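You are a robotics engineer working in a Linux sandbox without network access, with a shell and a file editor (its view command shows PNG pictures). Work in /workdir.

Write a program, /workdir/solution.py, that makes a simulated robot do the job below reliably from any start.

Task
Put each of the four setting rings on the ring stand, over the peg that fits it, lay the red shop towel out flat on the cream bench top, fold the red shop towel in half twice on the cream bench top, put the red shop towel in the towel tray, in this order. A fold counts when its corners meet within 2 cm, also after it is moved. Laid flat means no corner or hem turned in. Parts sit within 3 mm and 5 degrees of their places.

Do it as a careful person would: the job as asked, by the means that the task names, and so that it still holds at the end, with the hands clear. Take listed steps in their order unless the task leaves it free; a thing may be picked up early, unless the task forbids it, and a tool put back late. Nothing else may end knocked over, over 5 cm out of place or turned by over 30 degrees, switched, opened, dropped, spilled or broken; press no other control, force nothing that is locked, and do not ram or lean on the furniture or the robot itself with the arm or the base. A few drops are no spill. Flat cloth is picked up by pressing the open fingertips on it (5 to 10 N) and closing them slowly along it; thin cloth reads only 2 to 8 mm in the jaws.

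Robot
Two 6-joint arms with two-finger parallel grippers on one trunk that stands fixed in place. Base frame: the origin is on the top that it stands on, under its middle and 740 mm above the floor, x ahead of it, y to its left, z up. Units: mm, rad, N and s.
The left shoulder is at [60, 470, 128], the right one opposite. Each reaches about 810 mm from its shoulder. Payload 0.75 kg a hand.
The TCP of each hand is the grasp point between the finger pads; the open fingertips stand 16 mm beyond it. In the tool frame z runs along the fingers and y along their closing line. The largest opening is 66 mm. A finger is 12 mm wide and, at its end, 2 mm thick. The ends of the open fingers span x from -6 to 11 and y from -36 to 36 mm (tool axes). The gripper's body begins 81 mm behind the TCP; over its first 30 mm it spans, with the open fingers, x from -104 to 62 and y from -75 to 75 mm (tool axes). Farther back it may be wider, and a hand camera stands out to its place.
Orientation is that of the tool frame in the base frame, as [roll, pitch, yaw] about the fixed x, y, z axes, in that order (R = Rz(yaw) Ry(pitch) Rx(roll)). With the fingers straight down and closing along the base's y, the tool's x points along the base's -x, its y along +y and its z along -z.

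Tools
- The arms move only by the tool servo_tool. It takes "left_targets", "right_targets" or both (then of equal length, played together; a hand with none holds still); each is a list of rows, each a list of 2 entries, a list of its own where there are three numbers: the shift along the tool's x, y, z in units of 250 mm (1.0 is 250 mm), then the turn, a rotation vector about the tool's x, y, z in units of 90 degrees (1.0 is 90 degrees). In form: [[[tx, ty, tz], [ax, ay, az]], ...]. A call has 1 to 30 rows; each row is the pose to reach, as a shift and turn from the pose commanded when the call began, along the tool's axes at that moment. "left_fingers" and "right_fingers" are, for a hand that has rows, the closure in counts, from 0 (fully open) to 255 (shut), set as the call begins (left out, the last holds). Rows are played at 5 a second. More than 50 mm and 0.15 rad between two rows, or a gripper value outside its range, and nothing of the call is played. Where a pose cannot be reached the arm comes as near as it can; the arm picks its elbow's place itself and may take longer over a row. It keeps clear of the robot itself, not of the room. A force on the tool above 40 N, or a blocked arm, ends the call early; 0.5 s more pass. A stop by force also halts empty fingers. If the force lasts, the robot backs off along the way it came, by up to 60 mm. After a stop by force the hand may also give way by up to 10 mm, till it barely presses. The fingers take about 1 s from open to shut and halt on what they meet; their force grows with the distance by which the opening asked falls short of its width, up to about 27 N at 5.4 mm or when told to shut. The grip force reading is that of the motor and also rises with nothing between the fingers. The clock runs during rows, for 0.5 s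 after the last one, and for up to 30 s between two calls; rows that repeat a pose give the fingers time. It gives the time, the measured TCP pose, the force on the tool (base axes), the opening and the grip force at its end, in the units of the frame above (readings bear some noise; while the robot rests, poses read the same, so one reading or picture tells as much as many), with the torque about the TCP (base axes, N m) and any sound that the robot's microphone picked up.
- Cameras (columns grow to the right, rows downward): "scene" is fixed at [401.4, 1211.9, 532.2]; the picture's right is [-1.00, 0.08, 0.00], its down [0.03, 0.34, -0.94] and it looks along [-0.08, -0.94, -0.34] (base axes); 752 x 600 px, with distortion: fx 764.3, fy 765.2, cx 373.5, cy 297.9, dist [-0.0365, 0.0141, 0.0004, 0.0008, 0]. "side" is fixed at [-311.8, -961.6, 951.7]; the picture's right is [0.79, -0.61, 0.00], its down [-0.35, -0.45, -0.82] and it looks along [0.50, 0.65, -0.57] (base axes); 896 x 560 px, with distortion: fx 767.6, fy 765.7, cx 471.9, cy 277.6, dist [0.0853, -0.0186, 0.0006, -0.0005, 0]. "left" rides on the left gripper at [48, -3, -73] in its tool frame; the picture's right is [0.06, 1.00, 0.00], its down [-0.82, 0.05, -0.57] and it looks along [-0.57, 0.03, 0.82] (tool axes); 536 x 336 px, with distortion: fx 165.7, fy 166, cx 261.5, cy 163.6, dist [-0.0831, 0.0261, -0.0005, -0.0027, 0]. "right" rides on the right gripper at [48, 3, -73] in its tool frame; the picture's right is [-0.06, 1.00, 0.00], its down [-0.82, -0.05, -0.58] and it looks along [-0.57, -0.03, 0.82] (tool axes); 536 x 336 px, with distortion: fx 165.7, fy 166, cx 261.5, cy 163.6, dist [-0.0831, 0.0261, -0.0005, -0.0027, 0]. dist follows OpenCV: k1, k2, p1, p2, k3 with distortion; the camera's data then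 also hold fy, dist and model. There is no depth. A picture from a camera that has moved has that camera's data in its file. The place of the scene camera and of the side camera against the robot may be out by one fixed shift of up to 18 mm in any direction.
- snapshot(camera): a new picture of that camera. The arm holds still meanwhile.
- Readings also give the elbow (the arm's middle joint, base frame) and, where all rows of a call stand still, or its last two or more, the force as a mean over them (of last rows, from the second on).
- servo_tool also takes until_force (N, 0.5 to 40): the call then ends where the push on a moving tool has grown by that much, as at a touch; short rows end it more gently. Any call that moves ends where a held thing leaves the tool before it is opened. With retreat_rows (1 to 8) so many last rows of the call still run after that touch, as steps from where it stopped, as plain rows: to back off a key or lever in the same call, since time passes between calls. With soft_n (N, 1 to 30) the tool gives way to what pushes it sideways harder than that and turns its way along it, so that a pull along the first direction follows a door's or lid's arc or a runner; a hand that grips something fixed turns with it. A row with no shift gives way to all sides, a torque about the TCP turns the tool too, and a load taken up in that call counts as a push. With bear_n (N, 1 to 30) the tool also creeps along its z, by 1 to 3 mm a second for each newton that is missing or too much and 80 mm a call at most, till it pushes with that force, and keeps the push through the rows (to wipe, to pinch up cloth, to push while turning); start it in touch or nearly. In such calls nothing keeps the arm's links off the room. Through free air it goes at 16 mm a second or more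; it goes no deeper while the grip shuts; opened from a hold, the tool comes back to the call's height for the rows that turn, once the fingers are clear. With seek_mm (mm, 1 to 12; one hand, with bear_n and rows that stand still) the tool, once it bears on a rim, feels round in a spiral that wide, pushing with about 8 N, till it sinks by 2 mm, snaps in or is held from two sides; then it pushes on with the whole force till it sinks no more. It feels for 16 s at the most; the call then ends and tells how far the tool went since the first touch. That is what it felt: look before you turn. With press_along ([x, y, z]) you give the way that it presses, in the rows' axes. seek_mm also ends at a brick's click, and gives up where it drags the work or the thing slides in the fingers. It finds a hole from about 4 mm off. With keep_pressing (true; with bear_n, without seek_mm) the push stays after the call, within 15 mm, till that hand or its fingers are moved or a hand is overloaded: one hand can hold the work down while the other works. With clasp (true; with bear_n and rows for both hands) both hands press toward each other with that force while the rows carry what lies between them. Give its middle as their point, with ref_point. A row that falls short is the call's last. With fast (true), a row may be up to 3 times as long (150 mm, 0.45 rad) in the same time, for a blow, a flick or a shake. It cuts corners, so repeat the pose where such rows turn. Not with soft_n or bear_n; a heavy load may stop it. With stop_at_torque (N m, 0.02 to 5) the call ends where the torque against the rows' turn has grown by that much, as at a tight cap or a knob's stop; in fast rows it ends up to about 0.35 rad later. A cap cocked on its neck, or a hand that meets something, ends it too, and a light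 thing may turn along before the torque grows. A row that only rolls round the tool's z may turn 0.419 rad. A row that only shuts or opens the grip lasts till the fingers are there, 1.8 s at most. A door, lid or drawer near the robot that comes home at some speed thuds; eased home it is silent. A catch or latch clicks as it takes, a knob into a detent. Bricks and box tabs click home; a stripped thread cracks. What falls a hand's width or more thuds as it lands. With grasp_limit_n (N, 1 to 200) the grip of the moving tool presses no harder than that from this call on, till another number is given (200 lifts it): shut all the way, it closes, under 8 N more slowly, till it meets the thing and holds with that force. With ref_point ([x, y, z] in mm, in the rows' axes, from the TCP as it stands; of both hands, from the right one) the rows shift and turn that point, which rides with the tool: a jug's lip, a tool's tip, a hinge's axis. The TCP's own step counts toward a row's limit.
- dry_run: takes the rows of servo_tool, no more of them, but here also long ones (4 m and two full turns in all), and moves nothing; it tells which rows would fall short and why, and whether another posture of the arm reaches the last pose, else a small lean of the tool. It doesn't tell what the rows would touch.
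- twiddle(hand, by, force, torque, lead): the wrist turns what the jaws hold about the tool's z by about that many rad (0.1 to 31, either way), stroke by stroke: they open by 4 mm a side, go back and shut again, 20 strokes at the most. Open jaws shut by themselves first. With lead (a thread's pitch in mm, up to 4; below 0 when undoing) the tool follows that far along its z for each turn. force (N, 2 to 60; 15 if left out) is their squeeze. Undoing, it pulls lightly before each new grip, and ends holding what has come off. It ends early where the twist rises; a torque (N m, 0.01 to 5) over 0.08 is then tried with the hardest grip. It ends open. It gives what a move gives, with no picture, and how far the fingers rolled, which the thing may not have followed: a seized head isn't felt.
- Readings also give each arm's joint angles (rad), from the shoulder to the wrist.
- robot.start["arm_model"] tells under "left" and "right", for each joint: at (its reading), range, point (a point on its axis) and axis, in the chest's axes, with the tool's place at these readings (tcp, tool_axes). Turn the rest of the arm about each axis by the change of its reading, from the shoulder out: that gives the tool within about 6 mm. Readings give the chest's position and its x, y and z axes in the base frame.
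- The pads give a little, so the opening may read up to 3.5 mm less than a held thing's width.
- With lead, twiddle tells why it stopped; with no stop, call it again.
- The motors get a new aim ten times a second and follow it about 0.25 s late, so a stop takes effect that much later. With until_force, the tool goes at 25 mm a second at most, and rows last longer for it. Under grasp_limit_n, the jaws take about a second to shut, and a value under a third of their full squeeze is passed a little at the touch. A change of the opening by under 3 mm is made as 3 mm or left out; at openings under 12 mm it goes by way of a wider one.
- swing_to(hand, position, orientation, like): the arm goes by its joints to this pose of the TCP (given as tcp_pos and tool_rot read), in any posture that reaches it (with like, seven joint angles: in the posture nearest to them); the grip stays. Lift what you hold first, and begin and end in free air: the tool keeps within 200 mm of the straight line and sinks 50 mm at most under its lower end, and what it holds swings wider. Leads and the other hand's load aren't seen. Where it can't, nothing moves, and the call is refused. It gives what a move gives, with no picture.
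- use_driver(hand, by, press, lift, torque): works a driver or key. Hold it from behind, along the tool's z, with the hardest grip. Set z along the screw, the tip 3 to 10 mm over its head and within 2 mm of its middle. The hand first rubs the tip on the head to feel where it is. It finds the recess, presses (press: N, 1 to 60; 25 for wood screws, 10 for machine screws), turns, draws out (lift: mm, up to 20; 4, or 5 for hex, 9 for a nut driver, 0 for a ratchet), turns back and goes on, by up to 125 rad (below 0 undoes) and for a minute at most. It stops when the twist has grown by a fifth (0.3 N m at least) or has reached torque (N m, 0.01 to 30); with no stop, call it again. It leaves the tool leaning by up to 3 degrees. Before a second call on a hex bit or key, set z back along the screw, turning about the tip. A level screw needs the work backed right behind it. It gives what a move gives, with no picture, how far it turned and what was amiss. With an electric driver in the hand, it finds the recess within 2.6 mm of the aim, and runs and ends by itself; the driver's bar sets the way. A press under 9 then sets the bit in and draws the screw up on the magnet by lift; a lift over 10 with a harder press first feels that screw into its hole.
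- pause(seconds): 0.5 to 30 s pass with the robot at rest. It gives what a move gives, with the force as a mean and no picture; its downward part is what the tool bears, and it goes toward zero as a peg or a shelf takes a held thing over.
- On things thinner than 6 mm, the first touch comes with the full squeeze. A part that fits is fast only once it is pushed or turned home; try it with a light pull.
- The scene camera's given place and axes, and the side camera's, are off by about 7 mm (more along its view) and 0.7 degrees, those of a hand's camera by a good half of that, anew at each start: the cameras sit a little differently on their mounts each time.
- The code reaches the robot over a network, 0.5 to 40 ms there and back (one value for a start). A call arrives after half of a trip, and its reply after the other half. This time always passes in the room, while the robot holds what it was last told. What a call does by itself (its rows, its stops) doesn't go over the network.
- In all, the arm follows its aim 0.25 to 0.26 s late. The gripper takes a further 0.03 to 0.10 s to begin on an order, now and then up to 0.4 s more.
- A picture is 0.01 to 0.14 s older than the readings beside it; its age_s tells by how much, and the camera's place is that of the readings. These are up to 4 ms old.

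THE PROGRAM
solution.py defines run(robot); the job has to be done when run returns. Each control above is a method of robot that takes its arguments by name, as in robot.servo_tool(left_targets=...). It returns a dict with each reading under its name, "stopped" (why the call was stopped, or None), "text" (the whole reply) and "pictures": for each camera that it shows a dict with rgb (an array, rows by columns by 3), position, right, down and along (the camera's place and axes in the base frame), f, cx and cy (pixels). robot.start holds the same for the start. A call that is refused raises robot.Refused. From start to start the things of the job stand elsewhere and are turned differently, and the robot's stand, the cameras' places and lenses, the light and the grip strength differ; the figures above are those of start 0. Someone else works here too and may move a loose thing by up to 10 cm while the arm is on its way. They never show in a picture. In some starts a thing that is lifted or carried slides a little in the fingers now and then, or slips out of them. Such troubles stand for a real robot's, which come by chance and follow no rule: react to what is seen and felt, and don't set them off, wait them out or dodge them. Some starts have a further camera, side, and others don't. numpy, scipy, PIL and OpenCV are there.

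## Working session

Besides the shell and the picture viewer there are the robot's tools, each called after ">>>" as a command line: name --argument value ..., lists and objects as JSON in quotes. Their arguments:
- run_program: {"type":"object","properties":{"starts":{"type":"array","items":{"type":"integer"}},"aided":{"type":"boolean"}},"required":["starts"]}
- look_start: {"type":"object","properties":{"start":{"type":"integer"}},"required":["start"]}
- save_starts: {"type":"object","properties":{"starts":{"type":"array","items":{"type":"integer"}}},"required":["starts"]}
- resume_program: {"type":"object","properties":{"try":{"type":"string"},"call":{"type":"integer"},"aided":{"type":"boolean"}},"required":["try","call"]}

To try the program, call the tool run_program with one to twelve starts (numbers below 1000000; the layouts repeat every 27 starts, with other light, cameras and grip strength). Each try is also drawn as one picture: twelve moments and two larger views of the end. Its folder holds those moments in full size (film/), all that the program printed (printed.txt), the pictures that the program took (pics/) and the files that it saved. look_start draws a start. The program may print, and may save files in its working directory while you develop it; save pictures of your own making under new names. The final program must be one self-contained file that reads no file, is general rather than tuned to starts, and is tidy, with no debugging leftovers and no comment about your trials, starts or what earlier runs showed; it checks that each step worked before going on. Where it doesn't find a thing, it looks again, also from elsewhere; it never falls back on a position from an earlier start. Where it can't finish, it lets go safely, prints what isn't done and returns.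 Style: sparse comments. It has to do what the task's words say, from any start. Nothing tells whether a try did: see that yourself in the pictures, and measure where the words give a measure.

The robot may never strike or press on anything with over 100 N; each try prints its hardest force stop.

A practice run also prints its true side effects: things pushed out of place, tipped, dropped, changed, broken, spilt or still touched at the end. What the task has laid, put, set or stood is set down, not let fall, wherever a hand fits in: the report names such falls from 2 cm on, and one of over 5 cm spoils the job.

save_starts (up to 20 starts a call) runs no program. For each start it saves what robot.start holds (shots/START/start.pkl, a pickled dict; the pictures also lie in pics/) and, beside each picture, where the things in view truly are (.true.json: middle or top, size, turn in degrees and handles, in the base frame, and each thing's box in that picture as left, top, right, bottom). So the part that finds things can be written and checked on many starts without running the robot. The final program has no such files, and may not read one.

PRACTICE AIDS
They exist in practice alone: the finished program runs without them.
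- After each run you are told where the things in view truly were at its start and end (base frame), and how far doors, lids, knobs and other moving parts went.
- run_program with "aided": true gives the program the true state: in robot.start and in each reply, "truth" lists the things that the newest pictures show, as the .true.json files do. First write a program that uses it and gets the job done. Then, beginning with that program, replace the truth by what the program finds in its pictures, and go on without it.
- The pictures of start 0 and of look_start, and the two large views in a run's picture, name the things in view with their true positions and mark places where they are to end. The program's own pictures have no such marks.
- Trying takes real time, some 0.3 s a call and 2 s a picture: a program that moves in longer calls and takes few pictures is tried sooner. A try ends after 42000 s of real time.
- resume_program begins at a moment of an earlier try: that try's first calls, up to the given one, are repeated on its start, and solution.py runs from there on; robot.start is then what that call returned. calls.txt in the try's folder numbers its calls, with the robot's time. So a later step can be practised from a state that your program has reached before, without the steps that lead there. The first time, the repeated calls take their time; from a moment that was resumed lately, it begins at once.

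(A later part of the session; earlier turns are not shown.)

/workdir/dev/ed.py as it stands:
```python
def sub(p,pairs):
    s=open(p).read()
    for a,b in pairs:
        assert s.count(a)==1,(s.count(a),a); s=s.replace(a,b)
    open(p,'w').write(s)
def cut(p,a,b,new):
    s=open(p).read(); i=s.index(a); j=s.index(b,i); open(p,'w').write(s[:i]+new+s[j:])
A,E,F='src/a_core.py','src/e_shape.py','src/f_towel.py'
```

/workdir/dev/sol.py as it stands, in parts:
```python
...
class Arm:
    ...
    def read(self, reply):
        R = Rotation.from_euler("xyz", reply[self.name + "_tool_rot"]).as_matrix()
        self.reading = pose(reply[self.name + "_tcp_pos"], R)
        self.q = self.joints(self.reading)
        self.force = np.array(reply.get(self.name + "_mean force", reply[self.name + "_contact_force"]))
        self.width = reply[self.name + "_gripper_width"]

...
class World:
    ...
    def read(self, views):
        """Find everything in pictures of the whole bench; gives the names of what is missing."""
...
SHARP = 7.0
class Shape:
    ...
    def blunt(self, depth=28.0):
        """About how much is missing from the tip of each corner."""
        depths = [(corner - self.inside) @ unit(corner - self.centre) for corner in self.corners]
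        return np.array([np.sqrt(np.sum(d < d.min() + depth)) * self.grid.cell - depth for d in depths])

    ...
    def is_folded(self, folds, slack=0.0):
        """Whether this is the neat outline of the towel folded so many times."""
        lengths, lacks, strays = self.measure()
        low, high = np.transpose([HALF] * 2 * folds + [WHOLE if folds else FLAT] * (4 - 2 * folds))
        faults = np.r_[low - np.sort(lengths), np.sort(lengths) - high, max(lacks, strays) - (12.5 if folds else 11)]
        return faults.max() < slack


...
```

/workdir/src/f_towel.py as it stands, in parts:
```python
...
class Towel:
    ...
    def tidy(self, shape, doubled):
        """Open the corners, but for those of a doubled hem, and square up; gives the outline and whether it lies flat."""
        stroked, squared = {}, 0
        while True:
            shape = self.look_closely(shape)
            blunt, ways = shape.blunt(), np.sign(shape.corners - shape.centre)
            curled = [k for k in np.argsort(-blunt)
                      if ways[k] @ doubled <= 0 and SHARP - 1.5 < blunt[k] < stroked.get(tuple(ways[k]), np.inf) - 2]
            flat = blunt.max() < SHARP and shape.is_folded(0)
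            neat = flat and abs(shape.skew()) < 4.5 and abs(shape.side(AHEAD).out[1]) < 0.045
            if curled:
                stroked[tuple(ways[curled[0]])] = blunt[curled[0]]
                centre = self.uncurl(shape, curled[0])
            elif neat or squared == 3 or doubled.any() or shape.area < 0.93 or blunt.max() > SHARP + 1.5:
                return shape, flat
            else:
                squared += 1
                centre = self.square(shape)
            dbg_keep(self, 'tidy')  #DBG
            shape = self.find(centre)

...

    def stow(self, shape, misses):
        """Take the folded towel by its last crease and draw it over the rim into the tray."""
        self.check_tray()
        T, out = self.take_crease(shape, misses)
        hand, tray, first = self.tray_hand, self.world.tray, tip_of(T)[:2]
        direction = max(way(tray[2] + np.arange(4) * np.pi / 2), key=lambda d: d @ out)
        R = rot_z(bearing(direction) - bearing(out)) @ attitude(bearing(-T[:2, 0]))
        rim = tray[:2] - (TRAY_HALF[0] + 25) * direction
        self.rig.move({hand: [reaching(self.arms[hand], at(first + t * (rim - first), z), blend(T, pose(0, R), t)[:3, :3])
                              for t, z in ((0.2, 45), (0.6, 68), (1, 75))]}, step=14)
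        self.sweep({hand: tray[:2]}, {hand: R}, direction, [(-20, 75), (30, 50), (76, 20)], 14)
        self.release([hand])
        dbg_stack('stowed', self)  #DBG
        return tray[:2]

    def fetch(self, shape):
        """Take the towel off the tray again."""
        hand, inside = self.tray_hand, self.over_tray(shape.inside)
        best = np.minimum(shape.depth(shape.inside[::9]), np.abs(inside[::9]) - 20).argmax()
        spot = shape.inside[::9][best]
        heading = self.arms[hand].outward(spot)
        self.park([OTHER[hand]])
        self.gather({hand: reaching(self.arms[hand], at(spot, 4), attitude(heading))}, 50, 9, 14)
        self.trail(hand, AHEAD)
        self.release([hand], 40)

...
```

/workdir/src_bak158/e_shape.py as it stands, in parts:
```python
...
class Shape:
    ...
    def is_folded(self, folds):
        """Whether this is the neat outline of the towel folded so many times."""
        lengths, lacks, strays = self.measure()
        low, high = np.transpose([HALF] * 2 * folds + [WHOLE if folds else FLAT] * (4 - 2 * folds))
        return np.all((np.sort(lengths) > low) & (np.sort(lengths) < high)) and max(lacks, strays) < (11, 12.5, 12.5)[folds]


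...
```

```bash
cd /workdir && python3 - <<'EOF'
import sys; sys.path.insert(0,'dev')
from ed import *
old=open('src_bak158/f_towel.py').read()
a=old.index("    def stow(self"); b=old.index("    def fetch(self")
cut(F,"    def stow(self","    def fetch(self",old[a:b])
open(E,'w').write(open('src_bak158/e_shape.py').read())
EOF
diff src_bak158/f_towel.py src/f_towel.py; grep -h -E "STAGE (flat|step1|step2|loose)" runs/147_*/log.txt runs/158_*/log.txt runs/159_*/log.txt | cut -d'|' -f1,2 | sed 's/STAGE//; s/open//' | cut -c1-130
```

```text
496,500c496,502
<         self.rig.grip({hand: 30}, rows=2)
<         self.rig.move({hand: shifted(poses[hand], 10 * UP)}, step=8)
<         self.rig.grip({hand: 0}, rows=2)
<         dbg_stack('again', self)  #DBG
<         [self.rig.look(h) for h in HANDS]  #DBG
---
>         for width, height in ((30, 10), (38, 3)):
>             self.rig.grip({hand: width}, rows=2)
>             self.rig.move({hand: shifted(poses[hand], height * UP)}, step=8)
>             self.rig.grip({hand: 0}, rows=2)
>             dbg_stack('again', self)  #DBG
>             if self.arms[hand].width > 2.75:
>                 break
528c530
<         inward, near = across(direction), edge.middle(21) - direction
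---
>         inward, near = across(direction), edge.middle(21) - 4 * direction
[415 666s]  flat near [312, 309, 308, 308] max 441  1.00 | seen [308, 307, 311, 313] lacks 5 strays 5 area 1.021 
[434 698s]  step1 near [11, 11, 4, 4] max 321  0.50 | seen [156, 314, 157, 312] lacks 8 strays 3 area 0.523 
[462 740s]  step2 near [20, 6, 8, 6] max 33  0.27 | seen [164, 171, 156, 152] lacks 15 strays 18 area 0.272 
[548 904s]  flat near [309, 310, 310, 309] max 441  0.98 | seen [307, 312, 312, 307] lacks 6 strays 3 area 1.016 
[567 935s]  step1 near [11, 11, 5, 5] max 317  0.51 | seen [157, 314, 158, 312] lacks 6 strays 4 area 0.525 
[595 978s]  step2 near [9, 9, 2, 2] max 13  0.26 | seen [158, 157, 150, 158] lacks 5 strays 4 area 0.258 
[583 845s]  flat near [315, 309, 309, 313] max 446  1.00 | seen [313, 314, 311, 317] lacks 4 strays 4 area 1.044 
[602 879s]  step1 near [7, 12, 12, 7] max 321  0.50 | seen [159, 317, 159, 317] lacks 5 strays 2 area 0.537 
[630 925s]  step2 near [6, 6, 13, 8] max 16  0.27 | seen [159, 157, 155, 157] lacks 5 strays 3 area 0.265 
[418 656s]  flat near [310, 310, 311, 311] max 444  0.98 | seen [309, 310, 312, 311] lacks 3 strays 4 area 1.026 
[437 689s]  step1 near [4, 4, 12, 12] max 320  0.50 | seen [157, 315, 160, 313] lacks 11 strays 8 area 0.529 
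[465 729s]  step2 near [3, 2, 2, 14] max 16  0.26 | seen [154, 157, 155, 157] lacks 5 strays 3 area 0.259 
[1238 2107s]  flat near [309, 309, 305, 305] max 440  0.97 | seen [309, 302, 305, 315] lacks 8 strays 4 area 1.004 
[1257 2140s]  step1 near [8, 8, 8, 8] max 319  0.52 | seen [155, 309, 158, 313] lacks 4 strays 2 area 0.519 
[1285 2185s]  step2 near [9, 3, 3, 4] max 11  0.26 | seen [154, 155, 151, 157] lacks 5 strays 3 area 0.253 
[416 643s]  flat near [308, 311, 311, 308] max 441  1.00 | seen [310, 310, 313, 313] lacks 5 strays 2 area 1.030 
[435 675s]  step1 near [3, 10, 10, 3] max 316  0.49 | seen [158, 313, 157, 313] lacks 6 strays 4 area 0.526 
[463 713s]  step2 near [11, 5, 5, 5] max 14  0.26 | seen [151, 157, 158, 158] lacks 8 strays 3 area 0.259 
[1227 1989s]  flat near [305, 313, 311, 305] max 441  1.00 | seen [314, 312, 307, 309] lacks 3 strays 3 area 1.023 
[1246 2022s]  step1 near [3, 7, 7, 3] max 318  0.49 | seen [155, 311, 158, 314] lacks 5 strays 4 area 0.523 
[1274 2064s]  step2 near [11, 6, 6, 8] max 17  0.26 | seen [155, 157, 157, 157] lacks 4 strays 4 area 0.260 
[1515 2645s]  flat near [308, 308, 308, 308] max 439  0.98 | seen [308, 313, 315, 310] lacks 8 strays 4 area 1.027 
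[1534 2682s]  step1 near [6, 6, 6, 6] max 316  0.50 | seen [157, 312, 159, 311] lacks 7 strays 6 area 0.523 
[1562 2720s]  step2 near [5, 7, 11, 5] max 16  0.26 | seen [156, 159, 153, 157] lacks 7 strays 5 area 0.259 
[422 671s]  flat near [307, 307, 311, 308] max 442  0.98 | seen [313, 313, 309, 305] lacks 5 strays 8 area 1.019 
[441 704s]  step1 near [5, 8, 8, 5] max 318  0.51 | seen [158, 315, 152, 312] lacks 5 strays 4 area 0.521 
[469 745s]  step2 near [4, 8, 4, 4] max 12  0.26 | seen [158, 158, 152, 152] lacks 3 strays 3 area 0.257 
[375 551s]  flat near [312, 312, 316, 312] max 445  0.99 | seen [310, 312, 306, 314] lacks 4 strays 6 area 1.025 
[394 584s]  step1 near [6, 6, 6, 6] max 318  0.50 | seen [158, 315, 152, 311] lacks 4 strays 3 area 0.520 
[408 611s]  step1 near [4, 2, 2, 4] max 311  0.50 | seen [156, 311, 152, 313] lacks 3 strays 2 area 0.514 
[436 648s]  step2 near [18, 23, 25, 18] max 43  0.28 | seen [154, 172, 169, 160] lacks 22 strays 31 area 0.277 
[913 1465s]  flat near [303, 304, 312, 303] max 437  0.97 | seen [300, 306, 313, 307] lacks 8 strays 7 area 0.995 
[932 1497s]  step1 near [5, 10, 10, 5] max 319  0.50 | seen [155, 312, 158, 310] lacks 6 strays 3 area 0.519 
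[960 1540s]  step2 near [10, 6, 7, 6] max 21  0.26 | seen [155, 157, 155, 157] lacks 3 strays 2 area 0.259 
[555 814s]  flat near [309, 309, 313, 312] max 442  0.99 | seen [309, 309, 311, 311] lacks 3 strays 3 area 1.021 
[574 847s]  step1 near [4, 4, 9, 9] max 321  0.49 | seen [155, 314, 156, 312] lacks 5 strays 3 area 0.522 
[602 890s]  step2 near [9, 13, 13, 9] max 37  0.27 | seen [159, 173, 160, 150] lacks 15 strays 26 area 0.270 
[830 1340s]  flat near [311, 309, 300, 300] max 440  0.96 | seen [315, 300, 300, 313] lacks 7 strays 5 area 0.999 
[849 1374s]  step1 near [24, 24, 17, 17] max 321  0.51 | seen [154, 316, 156, 309] lacks 10 strays 9 area 0.514 
[877 1419s]  step2 near [8, 6, 6, 35] max 40  0.26 | seen [148, 158, 158, 156] lacks 7 strays 4 area 0.253 
[1347 2226s]  flat near [305, 307, 299, 299] max 434  0.97 | seen [306, 309, 310, 306] lacks 8 strays 5 area 1.004 
[1366 2258s]  step1 near [10, 9, 9, 10] max 317  0.51 | seen [160, 314, 160, 308] lacks 7 strays 5 area 0.527 
[1394 2301s]  step2 near [12, 12, 12, 12] max 26  0.27 | seen [151, 166, 165, 154] lacks 17 strays 16 area 0.266 
[1740 2882s]  flat near [313, 313, 309, 309] max 443  0.99 | seen [309, 314, 311, 309] lacks 3 strays 4 area 1.023 
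[1759 2917s]  step1 near [5, 5, 7, 7] max 318  0.52 | seen [161, 311, 157, 314] lacks 5 strays 4 area 0.530 
[1787 2960s]  step2 near [6, 6, 6, 6] max 25  0.26 | seen [152, 165, 151, 159] lacks 8 strays 5 area 0.258 
[601 953s]  flat near [313, 309, 309, 312] max 443  0.99 | seen [311, 310, 312, 310] lacks 3 strays 3 area 1.025 
[620 986s]  step1 near [8, 8, 9, 9] max 316  0.51 | seen [157, 312, 156, 314] lacks 3 strays 2 area 0.523 
[648 1024s]  step2 near [4, 8, 16, 4] max 18  0.27 | seen [159, 159, 157, 156] lacks 8 strays 6 area 0.265 
[474 645s]  flat near [308, 308, 313, 313] max 444  0.99 | seen [307, 314, 311, 312] lacks 4 strays 5 area 1.024 
[493 680s]  step1 near [11, 11, 10, 10] max 316  0.51 | seen [156, 312, 159, 315] lacks 5 strays 3 area 0.525 
[521 721s]  step2 near [7, 8, 7, 7] max 14  0.26 | seen [153, 155, 156, 158] lacks 6 strays 4 area 0.258 
[214 298s]  flat near [305, 308, 314, 305] max 441  1.00 | seen [307, 306, 311, 314] lacks 7 strays 6 area 1.019 
[233 327s]  step1 near [4, 5, 5, 4] max 317  0.50 | seen [157, 312, 151, 312] lacks 5 strays 4 area 0.517 
[261 369s]  step2 near [6, 12, 9, 6] max 13  0.25 | seen [151, 163, 152, 156] lacks 13 strays 13 area 0.253 
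[374 558s]  flat near [310, 310, 310, 310] max 441  1.00 | seen [314, 312, 312, 312] lacks 4 strays 4 area 1.034 
[393 593s]  step1 near [6, 6, 4, 4] max 317  0.50 | seen [159, 316, 157, 313] lacks 7 strays 3 area 0.529 
[407 620s]  step1 near [11, 11, 3, 3] max 313  0.49 | seen [157, 311, 152, 312] lacks 8 strays 4 area 0.515 
[435 660s]  step2 near [7, 7, 10, 10] max 27  0.27 | seen [153, 163, 163, 150] lacks 12 strays 11 area 0.262 
[350 466s]  flat near [310, 310, 312, 312] max 442  1.00 | seen [311, 313, 310, 313] lacks 4 strays 3 area 1.034 
[369 495s]  step1 near [8, 3, 3, 8] max 316  0.52 | seen [158, 313, 157, 316] lacks 3 strays 2 area 0.528 
[397 537s]  step2 near [8, 8, 12, 12] max 30  0.27 | seen [161, 167, 157, 151] lacks 11 strays 13 area 0.267 
[543 822s]  flat near [314, 312, 312, 314] max 445  0.99 | seen [310, 312, 311, 312] lacks 3 strays 2 area 1.031 
[562 855s]  step1 near [25, 25, 13, 13] max 320  0.51 | seen [161, 319, 157, 312] lacks 8 strays 8 area 0.532 
[590 897s]  step2 near [21, 4, 4, 21] max 93  0.31 | seen [185, 209, 149, 163] lacks 41 strays 308 area 0.305 
[386 589s]  flat near [305, 302, 302, 302] max 432  0.98 | seen [308, 301, 306, 314] lacks 6 strays 5 area 0.995 
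[405 622s]  step1 near [4, 4, 16, 16] max 312  0.49 | seen [156, 309, 153, 314] lacks 6 strays 4 area 0.512 
[419 646s]  step1 near [4, 4, 16, 16] max 310  0.51 | seen [156, 308, 152, 314] lacks 6 strays 3 area 0.510 
[433 671s]  step1 near [4, 4, 17, 17] max 309  0.51 | seen [155, 306, 152, 313] lacks 7 strays 4 area 0.508 
[447 698s]  step1 near [4, 4, 17, 17] max 310  0.51 | seen [155, 307, 153, 311] lacks 8 strays 5 area 0.506 
[475 739s]  step2 near [14, 16, 12, 12] max 28  0.27 | seen [158, 160, 154, 152] lacks 7 strays 6 area 0.257 
[340 479s]  flat near [304, 309, 309, 304] max 436  1.00 | seen [317, 313, 308, 314] lacks 10 strays 5 area 1.033 
[359 512s]  step1 near [11, 1, 1, 11] max 314  0.51 | seen [155, 312, 159, 317] lacks 6 strays 4 area 0.526 
[387 552s]  step2 near [2, 2, 11, 12] max 15  0.26 | seen [156, 155, 153, 156] lacks 5 strays 4 area 0.257 
[478 638s]  flat near [312, 312, 312, 314] max 445  1.00 | seen [309, 310, 312, 314] lacks 4 strays 3 area 1.030 
[497 671s]  step1 near [6, 10, 10, 6] max 316  0.52 | seen [154, 315, 156, 312] lacks 4 strays 3 area 0.520 
[525 714s]  step2 near [16, 14, 14, 22] max 36  0.26 | seen [157, 165, 150, 162] lacks 20 strays 21 area 0.259 
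[251 370s]  flat near [310, 305, 303, 303] max 438  0.98 | seen [310, 304, 306, 316] lacks 7 strays 7 area 1.010 
[270 402s]  step1 near [15, 15, 12, 12] max 317  0.49 | seen [158, 313, 155, 312] lacks 10 strays 6 area 0.521 
[298 445s]  step2 near [11, 11, 11, 11] max 24  0.25 | seen [153, 159, 150, 155] lacks 8 strays 3 area 0.253 
[636 964s]  flat near [309, 309, 310, 310] max 439  0.99 | seen [311, 310, 309, 313] lacks 6 strays 3 area 1.025 
[655 997s]  step1 near [6, 6, 6, 6] max 316  0.50 | seen [158, 312, 158, 314] lacks 6 strays 3 area 0.526 
[683 1040s]  step2 near [4, 4, 12, 12] max 18  0.27 | seen [153, 162, 160, 156] lacks 11 strays 9 area 0.264 
[237 332s]  flat near [312, 312, 313, 314] max 443  1.00 | seen [314, 310, 309, 315] lacks 4 strays 3 area 1.035 
[256 366s]  step1 near [6, 6, 7, 7] max 319  0.51 | seen [159, 316, 158, 315] lacks 5 strays 2 area 0.532 
[284 408s]  step2 near [10, 5, 5, 7] max 15  0.26 | seen [153, 158, 157, 157] lacks 5 strays 3 area 0.260 
[495 753s]  flat near [312, 309, 309, 312] max 443  0.98 | seen [313, 311, 304, 311] lacks 4 strays 4 area 1.020 
[514 786s]  step1 near [3, 8, 8, 3] max 316  0.50 | seen [158, 313, 155, 313] lacks 4 strays 3 area 0.522 
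[542 823s]  step2 near [3, 3, 8, 10] max 14  0.26 | seen [155, 160, 154, 155] lacks 6 strays 3 area 0.259 
[441 636s]  flat near [300, 300, 310, 303] max 437  0.98 | seen [315, 315, 303, 304] lacks 9 strays 5 area 1.011 
[460 670s]  step1 near [9, 9, 10, 10] max 316  0.51 | seen [154, 310, 156, 313] lacks 4 strays 2 area 0.516 
[488 716s]  step2 near [33, 17, 17, 33] max 87  0.30 | seen [180, 179, 152, 169] lacks 28 strays 100 area 0.290 
[255 346s]  flat near [310, 310, 312, 311] max 442  0.99 | seen [310, 312, 307, 309] lacks 4 strays 4 area 1.021 
[274 378s]  step1 near [3, 8, 8, 3] max 317  0.50 | seen [156, 315, 156, 312] lacks 5 strays 2 area 0.522 
[302 421s]  step2 near [3, 11, 3, 7] max 16  0.26 | seen [154, 159, 156, 155] lacks 5 strays 3 area 0.259 
[570 887s]  flat near [311, 309, 309, 310] max 442  0.98 | seen [308, 313, 312, 301] lacks 3 strays 7 area 1.013 
[589 920s]  step1 near [6, 6, 9, 9] max 321  0.50 | seen [157, 318, 159, 313] lacks 6 strays 3 area 0.530 
[617 961s]  step2 near [13, 7, 7, 9] max 19  0.26 | seen [155, 158, 159, 155] lacks 5 strays 3 area 0.261 
[294 406s]  flat near [313, 312, 312, 313] max 443  1.00 | seen [313, 312, 311, 315] lacks 5 strays 3 area 1.037 
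[313 440s]  step1 near [12, 3, 3, 12] max 318  0.52 | seen [154, 312, 157, 315] lacks 4 strays 2 area 0.519 
[341 477s]  step2 near [4, 4, 13, 16] max 20  0.26 | seen [152, 157, 157, 155] lacks 7 strays 4 area 0.258 
[545 785s]  flat near [306, 312, 306, 306] max 438  0.99 | seen [310, 311, 310, 311] lacks 7 strays 5 area 1.021 
[564 818s]  step1 near [9, 12, 12, 9] max 319  0.51 | seen [159, 314, 157, 315] lacks 6 strays 5 area 0.527 
[578 842s]  step1 near [6, 13, 13, 6] max 310  0.51 | seen [154, 304, 160, 314] lacks 8 strays 3 area 0.515 
[606 881s]  step2 near [11, 13, 7, 7] max 16  0.26 | seen [150, 168, 154, 152] lacks 13 strays 13 area 0.257 
[296 460s]  flat near [309, 312, 312, 309] max 443  0.98 | seen [309, 311, 309, 312] lacks 4 strays 3 area 1.023 
[315 493s]  step1 near [4, 7, 7, 4] max 320  0.52 | seen [154, 312, 158, 315] lacks 3 strays 2 area 0.522 
[341 539s]  loose near [3, 16, 9, 3] max 20  0.26 | seen [154, 155, 153, 155] lacks 4 strays 3 area 0.255 
[354 565s]  step2 near [4, 15, 9, 4] max 19  0.26 | seen [153, 156, 153, 154] lacks 4 strays 3 area 0.254 
[279 447s]  flat near [308, 308, 308, 308] max 439  1.00 | seen [308, 311, 311, 313] lacks 6 strays 4 area 1.022 
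[298 476s]  step1 near [8, 6, 6, 8] max 319  0.51 | seen [153, 312, 157, 318] lacks 4 strays 4 area 0.520 
[324 516s]  loose near [13, 5, 7, 5] max 18  0.27 | seen [152, 165, 155, 155] lacks 5 strays 4 area 0.262 
[337 542s]  step2 near [14, 6, 7, 6] max 20  0.27 | seen [155, 171, 154, 153] lacks 7 strays 4 area 0.265 
[287 410s]  flat near [310, 314, 313, 310] max 443  0.98 | seen [310, 311, 313, 313] lacks 5 strays 3 area 1.031 
[306 443s]  step1 near [4, 8, 8, 4] max 319  0.52 | seen [158, 312, 154, 314] lacks 4 strays 2 area 0.522 
[332 484s]  loose near [9, 4, 25, 4] max 35  0.27 | seen [163, 163, 157, 155] lacks 19 strays 20 area 0.266 
[345 510s]  step2 near [9, 4, 25, 4] max 36  0.27 | seen [166, 168, 152, 150] lacks 19 strays 22 area 0.264 
[277 440s]  flat near [310, 310, 313, 310] max 443  0.98 | seen [306, 312, 311, 307] lacks 3 strays 2 area 1.016 
[296 472s]  step1 near [6, 6, 2, 2] max 317  0.52 | seen [154, 313, 158, 310] lacks 3 strays 3 area 0.519 
[322 514s]  loose near [4, 15, 6, 4] max 20  0.26 | seen [149, 159, 161, 150] lacks 7 strays 7 area 0.255 
[335 540s]  step2 near [2, 13, 8, 2] max 19  0.26 | seen [153, 160, 159, 152] lacks 7 strays 4 area 0.258 
[517 819s]  flat near [311, 309, 309, 311] max 445  0.99 | seen [308, 308, 310, 311] lacks 3 strays 3 area 1.018 
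[536 851s]  step1 near [7, 5, 5, 7] max 318  0.52 | seen [157, 313, 157, 309] lacks 5 strays 2 area 0.521 
[562 892s]  loose near [6, 6, 15, 7] max 18  0.26 | seen [158, 156, 149, 153] lacks 7 strays 6 area 0.253 
[575 917s]  step2 near [6, 6, 10, 10] max 17  0.26 | seen [156, 164, 150, 152] lacks 8 strays 5 area 0.256 
[486 698s]  flat near [309, 312, 313, 309] max 442  1.00 | seen [313, 311, 311, 319] lacks 5 strays 3 area 1.039 
[505 730s]  step1 near [5, 7, 7, 5] max 316  0.50 | seen [157, 313, 155, 319] lacks 5 strays 3 area 0.526 
[531 770s]  loose near [7, 12, 7, 7] max 18  0.26 | seen [153, 159, 159, 152] lacks 5 strays 4 area 0.259 
[544 794s]  step2 near [7, 12, 7, 7] max 18  0.26 | seen [153, 159, 156, 154] lacks 4 strays 4 area 0.258 
[211 303s]  flat near [315, 314, 311, 311] max 445  0.99 | seen [307, 312, 311, 313] lacks 5 strays 3 area 1.027 
[230 336s]  step1 near [9, 4, 4, 9] max 318  0.51 | seen [156, 312, 157, 312] lacks 3 strays 3 area 0.523 
[244 360s]  step1 near [7, 4, 4, 7] max 315  0.51 | seen [155, 310, 156, 314] lacks 3 strays 4 area 0.520 
[270 399s]  loose near [11, 12, 12, 11] max 19  0.26 | seen [155, 160, 157, 154] lacks 8 strays 4 area 0.260 
[283 424s]  step2 near [10, 11, 11, 10] max 19  0.27 | seen [153, 161, 157, 154] lacks 7 strays 3 area 0.259 
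[507 766s]  flat near [311, 315, 312, 311] max 444  1.00 | seen [310, 310, 313, 315] lacks 6 strays 2 area 1.037 
[526 798s]  step1 near [4, 6, 6, 4] max 318  0.50 | seen [156, 314, 159, 314] lacks 4 strays 2 area 0.529 
[552 840s]  loose near [12, 11, 9, 9] max 21  0.27 | seen [154, 159, 153, 159] lacks 8 strays 6 area 0.260 
[565 865s]  step2 near [11, 11, 7, 7] max 20  0.27 | seen [154, 160, 154, 159] lacks 7 strays 5 area 0.260 
[233 338s]  flat near [310, 310, 312, 311] max 442  0.99 | seen [309, 309, 312, 313] lacks 4 strays 3 area 1.024 
[252 367s]  step1 near [4, 4, 10, 10] max 316  0.52 | seen [157, 312, 159, 314] lacks 5 strays 2 area 0.526 
[278 410s]  loose near [6, 6, 13, 13] max 21  0.27 | seen [151, 163, 159, 160] lacks 11 strays 15 area 0.264 
[291 436s]  step2 near [7, 7, 10, 15] max 21  0.27 | seen [151, 164, 157, 159] lacks 12 strays 16 area 0.263 
[459 718s]  flat near [308, 308, 307, 307] max 440  0.99 | seen [309, 313, 311, 309] lacks 5 strays 6 area 1.019 
[478 751s]  step1 near [10, 10, 18, 18] max 317  0.50 | seen [154, 309, 158, 315] lacks 8 strays 3 area 0.520 
[504 793s]  loose near [14, 9, 9, 13] max 21  0.27 | seen [161, 151, 153, 164] lacks 13 strays 22 area 0.261 
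[507 794s]  step2 near [14, 9, 9, 13] max 21  0.27 | seen [153, 164, 161, 152] lacks 13 strays 21 area 0.261 
[213 297s]  flat near [312, 314, 311, 311] max 445  1.00 | seen [312, 310, 311, 313] lacks 7 strays 5 area 1.033 
[232 329s]  step1 near [9, 6, 6, 9] max 317  0.51 | seen [156, 314, 160, 313] lacks 4 strays 2 area 0.529 
[246 354s]  step1 near [8, 6, 6, 8] max 315  0.51 | seen [153, 312, 160, 314] lacks 3 strays 5 area 0.524 
[272 395s]  loose near [5, 11, 9, 5] max 18  0.27 | seen [154, 159, 154, 151] lacks 4 strays 4 area 0.256 
[285 421s]  step2 near [5, 11, 9, 5] max 18  0.26 | seen [155, 159, 152, 152] lacks 4 strays 4 area 0.257 
[562 863s]  flat near [311, 312, 312, 311] max 444  1.00 | seen [310, 310, 314, 316] lacks 3 strays 3 area 1.036 
[581 894s]  step1 near [4, 9, 9, 4] max 319  0.53 | seen [153, 315, 154, 316] lacks 3 strays 3 area 0.518 
[607 934s]  loose near [11, 10, 10, 10] max 12  0.27 | seen [155, 162, 154, 151] lacks 7 strays 5 area 0.257 
[620 958s]  step2 near [12, 10, 10, 10] max 12  0.27 | seen [154, 163, 154, 150] lacks 7 strays 5 area 0.257 
[291 445s]  flat near [313, 313, 314, 314] max 446  1.00 | seen [313, 313, 311, 312] lacks 5 strays 4 area 1.036 
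[310 479s]  step1 near [11, 4, 4, 11] max 319  0.50 | seen [158, 314, 157, 314] lacks 7 strays 3 area 0.526 
[336 522s]  loose near [7, 8, 8, 7] max 15  0.27 | seen [154, 163, 154, 152] lacks 8 strays 5 area 0.257 
[349 546s]  step2 near [8, 9, 8, 10] max 17  0.27 | seen [153, 163, 156, 151] lacks 9 strays 6 area 0.258 
[212 308s]  flat near [307, 311, 315, 307] max 443  0.98 | seen [308, 308, 307, 316] lacks 6 strays 5 area 1.019 
[231 341s]  step1 near [8, 5, 5, 8] max 318  0.49 | seen [157, 315, 155, 315] lacks 3 strays 3 area 0.525 
[257 382s]  loose near [7, 8, 7, 11] max 15  0.26 | seen [155, 160, 157, 156] lacks 7 strays 3 area 0.262 
[270 408s]  step2 near [7, 7, 7, 11] max 13  0.26 | seen [158, 154, 154, 162] lacks 6 strays 4 area 0.263 
```

```bash
cd /workdir && python3 - <<'EOF'
import sys; sys.path.insert(0,'dev')
from ed import *
sub(F,[("flat = blunt.max() < SHARP and shape.is_folded(0)","flat = blunt.max() < SHARP and shape.area > 1 and shape.is_folded(0)")])
sub(E,[("(11, 12.5, 12.5)[folds]","(11, 12.5, 11)[folds]")])
EOF
cat src/b_calib.py src/c_scene.py
```

```text
# ---------------------------------------------------------------- self-calibration

# TCP (y as for the left arm), heading, lean and the way of the lean
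SURVEY = [((330, 500, 270), 0.0, 0.0, 0.0), ((490, 440, 250), -0.1, 0.2, -0.1),
          ((470, 200, 260), 0.0, 0.25, -0.5), ((400, 60, 220), 0.2, 0.35, -0.9),
          ((300, 40, 240), -1.0, 0.2, -1.0), ((260, 150, 300), -1.1, -0.15, -1.1),
          ((230, 120, 170), -2.3, 0.0, 0.0), ((330, 130, 150), -0.6, 0.35, -2.0),
          ((340, 200, 190), 1.0, 0.2, 0.8), ((250, 260, 280), 0.0, -0.1, 0.0)]


def speckle(view, grid):
    """The bench's fine pattern as seen from above, and where it is seen."""
    tone = view.tones(1.2)
    light = tone[..., 0]
    slope = np.hypot(cv2.Sobel(light, cv2.CV_32F, 1, 0), cv2.Sobel(light, cv2.CV_32F, 0, 1)) / 8
    bare = (norm(tone[..., 1:]) < 0.09) & (light > -0.75) & (slope < 0.022) & (view.rgb.max(2) < 252)
    points = grid.points()
    layers = np.dstack([blur(np.log(view.rgb.mean(2) + 5), 0.6), grow(bare, -2)]).astype(np.float32)
    top = view.sample(layers, points)
    seen = ((top[..., 1] > 0.99) & (view.grain(points) < 4)).astype(np.float32)

    def mean(image, sigma):
        return blur(image * seen, sigma) / (blur(seen, sigma) + 1e-6)

    band = (mean(top[..., 0], 1.0) - mean(top[..., 0], 3.5)) * seen
    return np.clip(band / (np.sqrt(mean(band * band, 7)) + 1e-3), -2.5, 2.5), seen


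def match_speckle(first, second, search, half=16, stride=18):
    """Raster indices of patches of one top view and of their matches in another."""
    (a, seen_a), (b, seen_b) = first, second
    shared = cv2.blur(seen_a * seen_b, (2 * half + 1,) * 2)
    r = half + search
    found = []
    for i, j in np.argwhere(shared[r:-r:stride, r:-r:stride] > 0.65) * stride + r:
        patch = a[i - half:i + half + 1, j - half:j + half + 1]
        score = cv2.matchTemplate(b[i - r:i + r + 1, j - r:j + r + 1], patch, cv2.TM_CCORR) / patch.size
        _, best, _, (x, y) = cv2.minMaxLoc(score)
        if best < 0.3 or not (0 < x < 2 * search and 0 < y < 2 * search):
            continue
        dy, dx = [0.5 * (p - n) / (p - 2 * best + n - 1e-9)
                  for p, n in (score[[y - 1, y + 1], x], score[y, [x - 1, x + 1]])]
        score[max(0, y - 3):y + 4, max(0, x - 3):x + 4] = 0
        if score.max() < 0.8 * best:
            found.append([[i, j], [i + y + dy - search, j + x + dx - search]])
    return np.array(found).reshape(-1, 2, 2)


def calibrate(arms, views):
    """Fit joint offsets and camera mounts so that all views agree on the bench's pattern."""
    grid = Grid((0, -680), (740, 680), 2.0)
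    spread = np.tile([0.04] * 6 + [6.0] * 3 + [0.005] * 3, 2)

    def adopt(x):
        for arm, p in zip(arms.values(), (x * spread).reshape(2, 12)):
            arm.offset, arm.mount_error = p[:6], pose(p[6:9], rot(p[9:]))
        for view in views:
            view.place()

    def misfit(x):
        adopt(x)
        T = np.array([view.T for view in views])
        A, B = T[pairs[:, 0]], T[pairs[:, 1]]
        d = np.einsum("nij,nj->ni", A[:, :3, :3], rays[:, 0])
        p = A[:, :3, 3] - d * (A[:, 2, 3] / d[:, 2])[:, None]
        c = np.einsum("nji,nj->ni", B[:, :3, :3], p - B[:, :3, 3])
        return (c[:, :2] / c[:, 2:] - rays[:, 1, :2]) * views[0].K[0, 0]

    x = np.zeros(24)
    adopt(x)
    for search, scales in ((28, (12, 5, 2)), (14, (4, 1.5)), (4, (1.0, 0.6))):
        tops = [speckle(view, grid) for view in views]
        pairs, rays = [], []
        for i, j in itertools.combinations(range(len(views)), 2):
            for ends in at(grid.place(match_speckle(tops[i], tops[j], search)), 0):
                c = np.array([carry(invert(views[k].T), p) for k, p in zip((i, j), ends)])
                pairs.append((i, j))
                rays.append(c / c[:, 2:])
        if len(pairs) < 40:
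            return False
        pairs, rays = np.array(pairs), np.array(rays)
        for scale in scales:
            for _ in range(2):
                weight = 1 / np.hypot(scale, norm(misfit(x)))[:, None]
                x = least_squares(lambda p: np.r_[(misfit(p) * weight).ravel(), 2 * p], x, max_nfev=3).x
        error = norm(misfit(x))
        dbg('calib', search, len(error), 'median', np.median(error), 'good', np.mean(error < 1.2))  #DBG
    across = np.array([views[i].arm is not views[j].arm for i, j in pairs])
    dbg('across', np.sum(across & (error < 1.2)), (x * spread).reshape(2, 12) * ([1000] * 6 + [1] * 3 + [1000] * 3))  #DBG
    return np.sum(error < 1.2) > 200 and np.sum(across & (error < 1.2)) > 25


def survey(rig, rise=0.0):
    """Pictures of the whole bench from both hands, one arm at a time."""
    views = []
    rig.travel({h: arm.rest for h, arm in rig.arms.items()}, floor=200)
    for hand, arm in rig.arms.items():
        side = np.sign(arm.shoulder[1])
        mounts, taken = [], []
        for (x, y, z), heading, lean, toward in SURVEY:
            goal = pose([x, side * y, z + rise], attitude(side * heading, lean, side * toward))
            rig.travel({hand: goal}, rest=0)
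            rig.pause()
            taken.append(rig.look(hand))
            mounts.append(invert(arm.reading) @ arm.tool(taken[-1].q))
        rig.travel({hand: arm.rest}, rest=0)
        # the mount as given, freed from the readings' noise
        drift = pose(np.median([T[:3, 3] for T in mounts], 0), rot(np.median([turn_of(T[:3, :3]) for T in mounts], 0)))
        arm.mount_given = drift @ arm.mount_given
        for view in taken:
            view.q = arm.joints(arm.tool(view.q) @ invert(drift))
            view.place()
        views += taken
    return views


# ---------------------------------------------------------------- the things on the bench

RINGS = ("tiny", "small", "middle", "large")
OUTER = np.array([16.0, 19.0, 23.0, 27.0])
BORE = np.array([4.0, 7.0, 10.0, 14.0])
PEG_AT = np.array([-92.0, -40.0, 18.0, 84.0])
RING_HIGH, BASE_HIGH, PEG_HIGH, TRAY_HIGH, HEAP_HIGH = 16.0, 20.0, 42.0, 30.0, 85.0
STAND_HALF = np.array([120.0, 34.0])
TRAY_HALF = np.array([117.5, 117.5])

BRIGHT, STEEL, BROWN, BLUE = np.eye(4)


def traits(tone):
    """How bright, steely, brown and blue each place is; each steps by about 1 at a thing's edge."""
    light, red, blue = np.moveaxis(tone, -1, 0)
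    steel = np.clip(6 * (blue - red), -0.3, 1.2) * np.clip((0.45 - blue) / 0.15, 0, 1)
    return np.stack([1.2 * light, steel, 1.6 * (red - blue), 0.8 * (blue - red)], -1)


def is_red(tone):
    return tone[..., 1] + tone[..., 2] - np.maximum(tone[..., 2] - 0.15, 0) * 2 > 0.36


def top_view(views, grid, z):
    """The tones at height z, each place from the views that show it best."""
    points = grid.points(z)
    total, weights = 0.0, 1e-12
    for view in views:
        tone = view.sample(view.unhidden(), points, np.nan)
        weight = np.isfinite(tone[..., :1]) / np.maximum(view.grain(points), 0.3)[..., None] ** 6
        total, weights = total + np.nan_to_num(tone) * weight, weights + weight
    return (total / weights).astype(np.float32), weights[..., 0] > 1e-6


def fit_outline(views, outline, place, spread, reaches, hide=None, slack=0.2):
    """Snap a modelled outline to the edges in the pictures; gives the place and how well it agrees."""
    place, spread = np.array(place, float), np.array(spread, float)
    tones = [traits(view.unhidden(0.6)) for view in views]
    for view, tone in zip(views, tones):
        if hide is not None:
            tone[view.cover(hide)] = np.nan
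    agree, seen = 0, 1
    for reach in reaches:
        rows, seen = [], 1
        for view, tone in zip(views, tones):
            points, normals, weights = outline(view.eye, place)
            grain = view.grain(points)
            t = np.linspace(-1, 1, 41) * (reach + 1.5 * grain[:, None])
            profile = view.sample(tone, points[:, None] + at(normals, 0)[:, None] * t[..., None], np.nan)
            profile = np.einsum("ntc,nc->nt", profile, weights)
            k = int(np.clip(1.3 * np.median(grain / (t[:, 1] - t[:, 0])), 1, 10))
            fall = np.nan_to_num(profile[:, :-2 * k] - profile[:, 2 * k:])
            ridge = np.maximum(fall - 0.75 * fall.max(1, keepdims=True), 0) + 1e-9
            offset = np.sum(ridge * t[:, k:-k], 1) / ridge.sum(1)
            visible = np.isfinite(profile[:, 20]) & (grain < 4)
            sight, slopes = points - view.eye, []
            for nudge in np.diag(spread):
                d = (outline(view.eye, place + 1e-4 * nudge)[0] - points) / 1e-4
                slopes.append(np.sum(normals * (d - sight * d[:, 2:] / sight[:, 2:])[:, :2], 1))
            rows.append(np.column_stack(slopes + [offset, 0.3 + 0.35 * grain])[visible & (fall.max(1) > 0.18)])
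            seen += visible.sum()
        rows = np.vstack(rows)
        if len(rows) < 8:
            return place, 0, 0.0
        slopes, offset, noise = rows[:, :-2], rows[:, -2], rows[:, -1]
        step = np.zeros(len(place))
        for scale in (reach, reach / 2, reach / 4, reach / 4):
            weight = 1 / noise / np.hypot(1, (offset - slopes @ step) / max(scale, 0.7))
            A = slopes * weight[:, None]
            step = np.linalg.solve(A.T @ A + np.eye(len(place)), A.T @ (offset * weight))
        place = place + step * spread
        agree = np.sum(np.abs(offset - slopes @ step) < 1.6 * noise + slack)
    return place, agree, agree / seen


def box_outline(eye, place, half, high, weights):
    points, normals = [], []
    for normal in np.round(compass(4)):
        reach = np.abs(across(normal)) @ half - 6
        edge = carry(frame(place), at(normal * half + np.outer(np.arange(-reach, reach, 9), across(normal)), 0))
        normal = frame(place)[:2, :2] @ normal
        points.append(at(edge, 0.0 if (eye - edge[0])[:2] @ normal > 0 else high))
        normals.append(np.tile(normal, (len(edge), 1)))
    points = np.vstack(points)
    return points, np.vstack(normals), np.tile(weights, (len(points), 1))


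def tray_outline(eye, place):
    return box_outline(eye, place, TRAY_HALF, TRAY_HIGH, BLUE)


def pegs_of(stand):
    return stand[:2] + np.outer(PEG_AT, way(stand[2]))


def stand_outline(eye, place, seated=()):
    parts = [box_outline(eye, place, STAND_HALF - 0.7, BASE_HIGH, BROWN - BRIGHT / 4)]
    normals = compass(24)
    for i, centre in enumerate(pegs_of(place)):
        radius, high = (OUTER[i], BASE_HIGH + RING_HIGH) if i in seated else (BORE[i], PEG_HIGH - 2)
        weights = BROWN if i in seated else (BROWN - BRIGHT) / 2
        facing = (eye[:2] - centre) @ normals.T > radius
        points = at(centre + radius * normals, np.where(facing, BASE_HIGH, high))
        parts.append((points, -normals, np.tile(weights, (len(points), 1))))
    return [np.vstack(p) for p in zip(*parts)]


def fit_ring(view, i, centre, reaches=(3, 1.5, 1.5)):
    """Refine the middle of a ring's top face; also gives the share of its edges that is there."""
    normals = compass(36)
    edges = at(np.vstack([(OUTER[i] - 0.3) * normals, (BORE[i] - 0.3) * normals]), 0)

    def outline(eye, place):
        return at(place, centre[2]) + edges, np.vstack([normals, -normals]), np.repeat([STEEL, BRIGHT], len(normals), 0)

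    place, agree, share = fit_outline([view], outline, centre[:2], (5, 5), reaches)
    return at(place, centre[2]), share * (agree > 15)


def fit_held_ring(view, i, centre):
    """The top face's middle of a ring between the fingers, whatever lies behind it, and how distinct it is."""
    light = view.tones(0.8)[..., 0]
    slope = np.dstack([cv2.Sobel(light, cv2.CV_32F, 1, 0), cv2.Sobel(light, cv2.CV_32F, 0, 1)]) / 8
    shifts = np.stack(np.meshgrid(*[np.arange(-15, 15.1, 0.3)] * 2), -1).reshape(-1, 1, 2)
    score = 0.0
    for radius, signed in ((OUTER[i] - 0.3, False), (BORE[i] - 0.2, True)):
        pixels = view.project(centre + at(radius * compass(40), 0))
        normals = unit(across(np.roll(pixels, -1, 0) - np.roll(pixels, 1, 0)))
        normals *= np.sign(np.sum(normals * (pixels - pixels.mean(0))))
        rise = np.sum(cv2.remap(slope, (pixels + shifts).astype(np.float32), None, cv2.INTER_LINEAR) * normals, -1)
        score = score + np.sqrt(np.maximum(rise, 0) if signed else np.abs(rise)).mean(1)
    sight = unit(view.rays(view.project(centre) + shifts[score.argmax(), 0]))
    return view.eye + sight * norm(centre - view.eye), score.max() / np.median(score)


def ring_likeness(tone, cell):
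    """For each size, how much each place of a top view looks like that ring."""
    steel = np.clip(traits(tone) @ STEEL, 0, 1) * (tone[..., 0] > -1.2)
    light = np.clip(tone[..., 0], -1.3, 0.1)
    span = np.arange(-int(34 / cell), int(34 / cell) + 1) * cell
    r = np.hypot(*np.meshgrid(span, span))

    def mean(image, inner, outer):
        kernel = np.clip(np.minimum(r - inner, outer - r) / cell + 0.5, 0, 1)
        return cv2.filter2D(image.astype(np.float32), -1, kernel / kernel.sum())

    scores = []
    for outer, bore in zip(OUTER, BORE):
        face = mean(steel, outer - 4, outer - 0.5) - mean(steel, outer + 1, outer + 4.5)
        hole = mean(light, bore + 0.5, bore + 3.5) - mean(light, bore - 3.5, bore - 0.5)
        scores.append(np.sqrt(np.maximum(face, 0) * np.clip(hole / 0.5, 0, 1)) * mean(steel, bore + 2, outer - 2))
    return np.array(scores)


def spot_rings(views, grid, allowed, z=RING_HIGH):
    """Places that look like rings, each with its likeness to the four sizes."""
    tone, seen = top_view(views, grid, z)
    scores = ring_likeness(tone, grid.cell) * (allowed & seen)
    found = []
    for _ in range(6):
        i, j = np.unravel_index(scores.max(0).argmax(), grid.shape)
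        if scores[:, i, j].max() < 0.2:
            break
        near = norm(grid.xy - grid.xy[i, j])
        found.append((at(grid.xy[i, j], z), scores[:, near < 5].max(1)))
        scores[:, near < 28] = 0
    return found


def rectangle_of(grid, mask):
    """Middle, direction of the long side and the two lengths of a blob."""
    (x, y), (a, b), turn = cv2.minAreaRect(grid.xy[mask])
    return np.array([x, y, np.radians(turn) + (0 if a > b else np.pi / 2)]), max(a, b), min(a, b)


def box_gap(points, place, half, high):
    local = np.abs(carry(invert(frame(place)), points)[..., :2]) - half
    return solid_gap(np.concatenate([local, points[..., 2:] - high], -1))


def post_gap(points, centre, radius, high):
    return solid_gap(np.stack([norm(points[..., :2] - centre[:2]) - radius, points[..., 2] - high], -1))


def solid_gap(d):
    return norm(np.maximum(d, 0)) + np.minimum(d.max(-1), 0)


def hand_points(width):
    """Points on the outside of a hand, in its tool frame."""
    points = [(x, side * (width / 2 + y), TIP - s)
              for s in (0, 5, 11, 18, 27, 40, 60, 80) for side in (1, -1)
              for x in (-6 - 0.15 * s, 0, 6 + 0.3 * s) for y in (0, min(2 + 0.42 * s, 34))]
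    points += itertools.product((-35, 35), (-75, -38, 0, 38, 75), (-81, -111))
    points += [(x, y, z) for x, z in ((-70, -85), (-104, -85), (-125, -115), (-100, -140)) for y in (-25, 25)]
    points += [(x, y, z) for x, z in ((52, -70), (62, -81), (64, -110)) for y in (-15, 15)]
    points += itertools.product((-40, 40), (-40, 40), (-150, -200))
    return np.array(points, float)


class World:
    """Where things were last seen."""

    def __init__(self, arms):
        self.bases = [arm.shoulder[:2] for arm in arms.values()]
        self.low = self.high = self.tray = self.stand = self.heap = None
        self.rings, self.seated = {}, set()

    def on_bench(self, xy, margin=0.0):
        xy = np.asarray(xy)[..., :2]
        return np.all((xy > self.low + margin) & (xy < self.high - margin), -1)

    def robot_gap(self, points):
        gaps = [post_gap(points, np.zeros(2), 58, 170), post_gap(points, np.zeros(2), 28, 2000)]
        for base in self.bases:
            gaps += [post_gap(points, base, 135, 25), post_gap(points, base, 95, 200)]
        return np.min(gaps, 0)

    def gap(self, points, skip=()):
        """Distance of points from all that stands on or behind the bench."""
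        gaps = [self.robot_gap(points), self.high[0] + 15 - points[..., 0]]
        if "tray" not in skip:
            gaps.append(box_gap(points, self.tray, TRAY_HALF, TRAY_HIGH))
        if "stand" not in skip:
            gaps.append(box_gap(points, self.stand, STAND_HALF, BASE_HIGH))
        for i, peg in enumerate(pegs_of(self.stand)):
            if ("peg", i) not in skip:
                gaps.append(post_gap(points, peg, BORE[i], PEG_HIGH))
            if i in self.seated and ("peg", i) not in skip:
                gaps.append(post_gap(points, peg, OUTER[i], BASE_HIGH + RING_HIGH))
        gaps += [post_gap(points, p, OUTER[i], p[2]) for i, p in self.rings.items() if ("ring", i) not in skip]
        if self.heap is not None and "towel" not in skip:
            gaps += [post_gap(points, p, 14, p[2]) for p in self.heap]
        return np.min(gaps, 0)

    def read(self, views):
        """Find everything in pictures of the whole bench; gives the names of what is missing."""
        grid = Grid((-60, -760), (800, 760), 2.0)
        tone, seen = top_view(views, grid, 0.0)
        bare = seen & (norm(tone[..., 1:]) < 0.06) & (tone[..., 0] > -0.7)
        bare = largest(grow(grow(bare, 4), -9))
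        rows, columns = np.flatnonzero(bare.sum(1) > 200), np.flatnonzero(bare.sum(0) > 80)
        if len(rows) < 200 or len(columns) < 400:
            return ["bench"]
        self.low = grid.place([0, columns[0] - 5])
        self.high = grid.place([rows[-1] + 5, columns[-1] + 5])
        grid = Grid(self.low, self.high, 1.5)
        free = self.robot_gap(grid.points(5.0)) > 0
        tone, _ = top_view(views, grid, BASE_HIGH)
        missing = [name for name, found in (("tray", self.find_tray(views, grid, tone)),
                                            ("stand", self.find_stand(views, grid, tone))) if not found]
        if "stand" not in missing:
            free &= box_gap(grid.points(5.0), self.stand, STAND_HALF, BASE_HIGH) > 0
        self.find_heap(grid, tone)
        self.name_rings(spot_rings(views, grid, free))
        return missing + [RINGS[i] + " ring" for i in range(4) if i not in self.rings and i not in self.seated]

    def around(self, centre, half, cell):
        return Grid(np.maximum(centre[:2] - half, self.low), np.minimum(centre[:2] + half, self.high), cell)

    def read_rings(self, view, centre):
        """Note the rings near a place; gives the sizes seen."""
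        grid, sizes = self.around(centre, 170, 1.0), set()
        free = (self.robot_gap(grid.points(5.0)) > 0) & (view.grain(grid.points()) < 3)
        for top, _ in spot_rings([view], grid, free):
            fits = [fit_ring(view, i, top) for i in range(4)]
            i = int(np.argmax([share for _, share in fits]))
            dbg('ring at', top, [round(share, 2) for _, share in fits])  #DBG
            if fits[i][1] > 0.6 and i not in sizes | self.seated:
                self.rings[i] = fits[i][0]
                sizes.add(i)
        return sizes

    def find_tray(self, views, grid, tone):
        blue = largest(grow(grow(traits(tone) @ BLUE > 0.5, -1), 4))
        if blue.sum() * grid.cell ** 2 < 15000:
            return False
        rough = rectangle_of(grid, blue)[0]
        place, agree, _ = fit_outline(views, tray_outline, rough, (5, 5, 0.1), (25, 12, 5, 3))
        if agree > 35:
            self.tray = place
        return agree > 35

    def find_stand(self, views, grid, tone):
        brown = largest(grow(grow((tone[..., 1] > 0.17) & (tone[..., 2] < -0.08), 2), -4))
        if brown.sum() * grid.cell ** 2 < 3000:
            return False
        rough = rectangle_of(grid, brown)[0]
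        fits = [self.fit_stand(views, rough + [*(shift * way(rough[2])), turn], (14, 7, 3, 2))
                for turn in (0, np.pi) for shift in (0, -25, 25)]
        place, agree, share = max(fits, key=lambda fit: fit[1])
        if share > 0.4:
            self.stand = place
        return share > 0.4

    def fit_stand(self, views, place, reaches, hide=None):
        near = sorted(views, key=lambda view: norm(view.eye - at(place, 0)))[:6]
        return fit_outline(near, lambda eye, p: stand_outline(eye, p, self.seated), place, (5, 5, 0.1), reaches, hide, 0.9)

    def find_heap(self, grid, tone):
        """The towel as a set of posts, higher toward its middle."""
        red = largest(grow(is_red(tone), -2))
        self.heap = None
        if red.sum() * grid.cell ** 2 > 4000:
            depth = cv2.distanceTransform(red.astype(np.uint8), cv2.DIST_L2, 5) * grid.cell
            every = np.s_[::int(20 / grid.cell), ::int(20 / grid.cell)]
            self.heap = at(grid.xy[every], np.minimum(40 + 2 * depth[every], HEAP_HIGH))[red[every]]

    def name_rings(self, found):
        loose = [i for i in range(4) if i not in self.seated]
        found = found + [(None, np.zeros(4))] * len(loose)
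        best = max(itertools.permutations(range(len(found)), len(loose)),
                   key=lambda order: sum(found[k][1][i] for i, k in zip(loose, order)))
        self.rings = {i: found[k][0] for i, k in zip(loose, best) if found[k][1][i] > 0.2}
```

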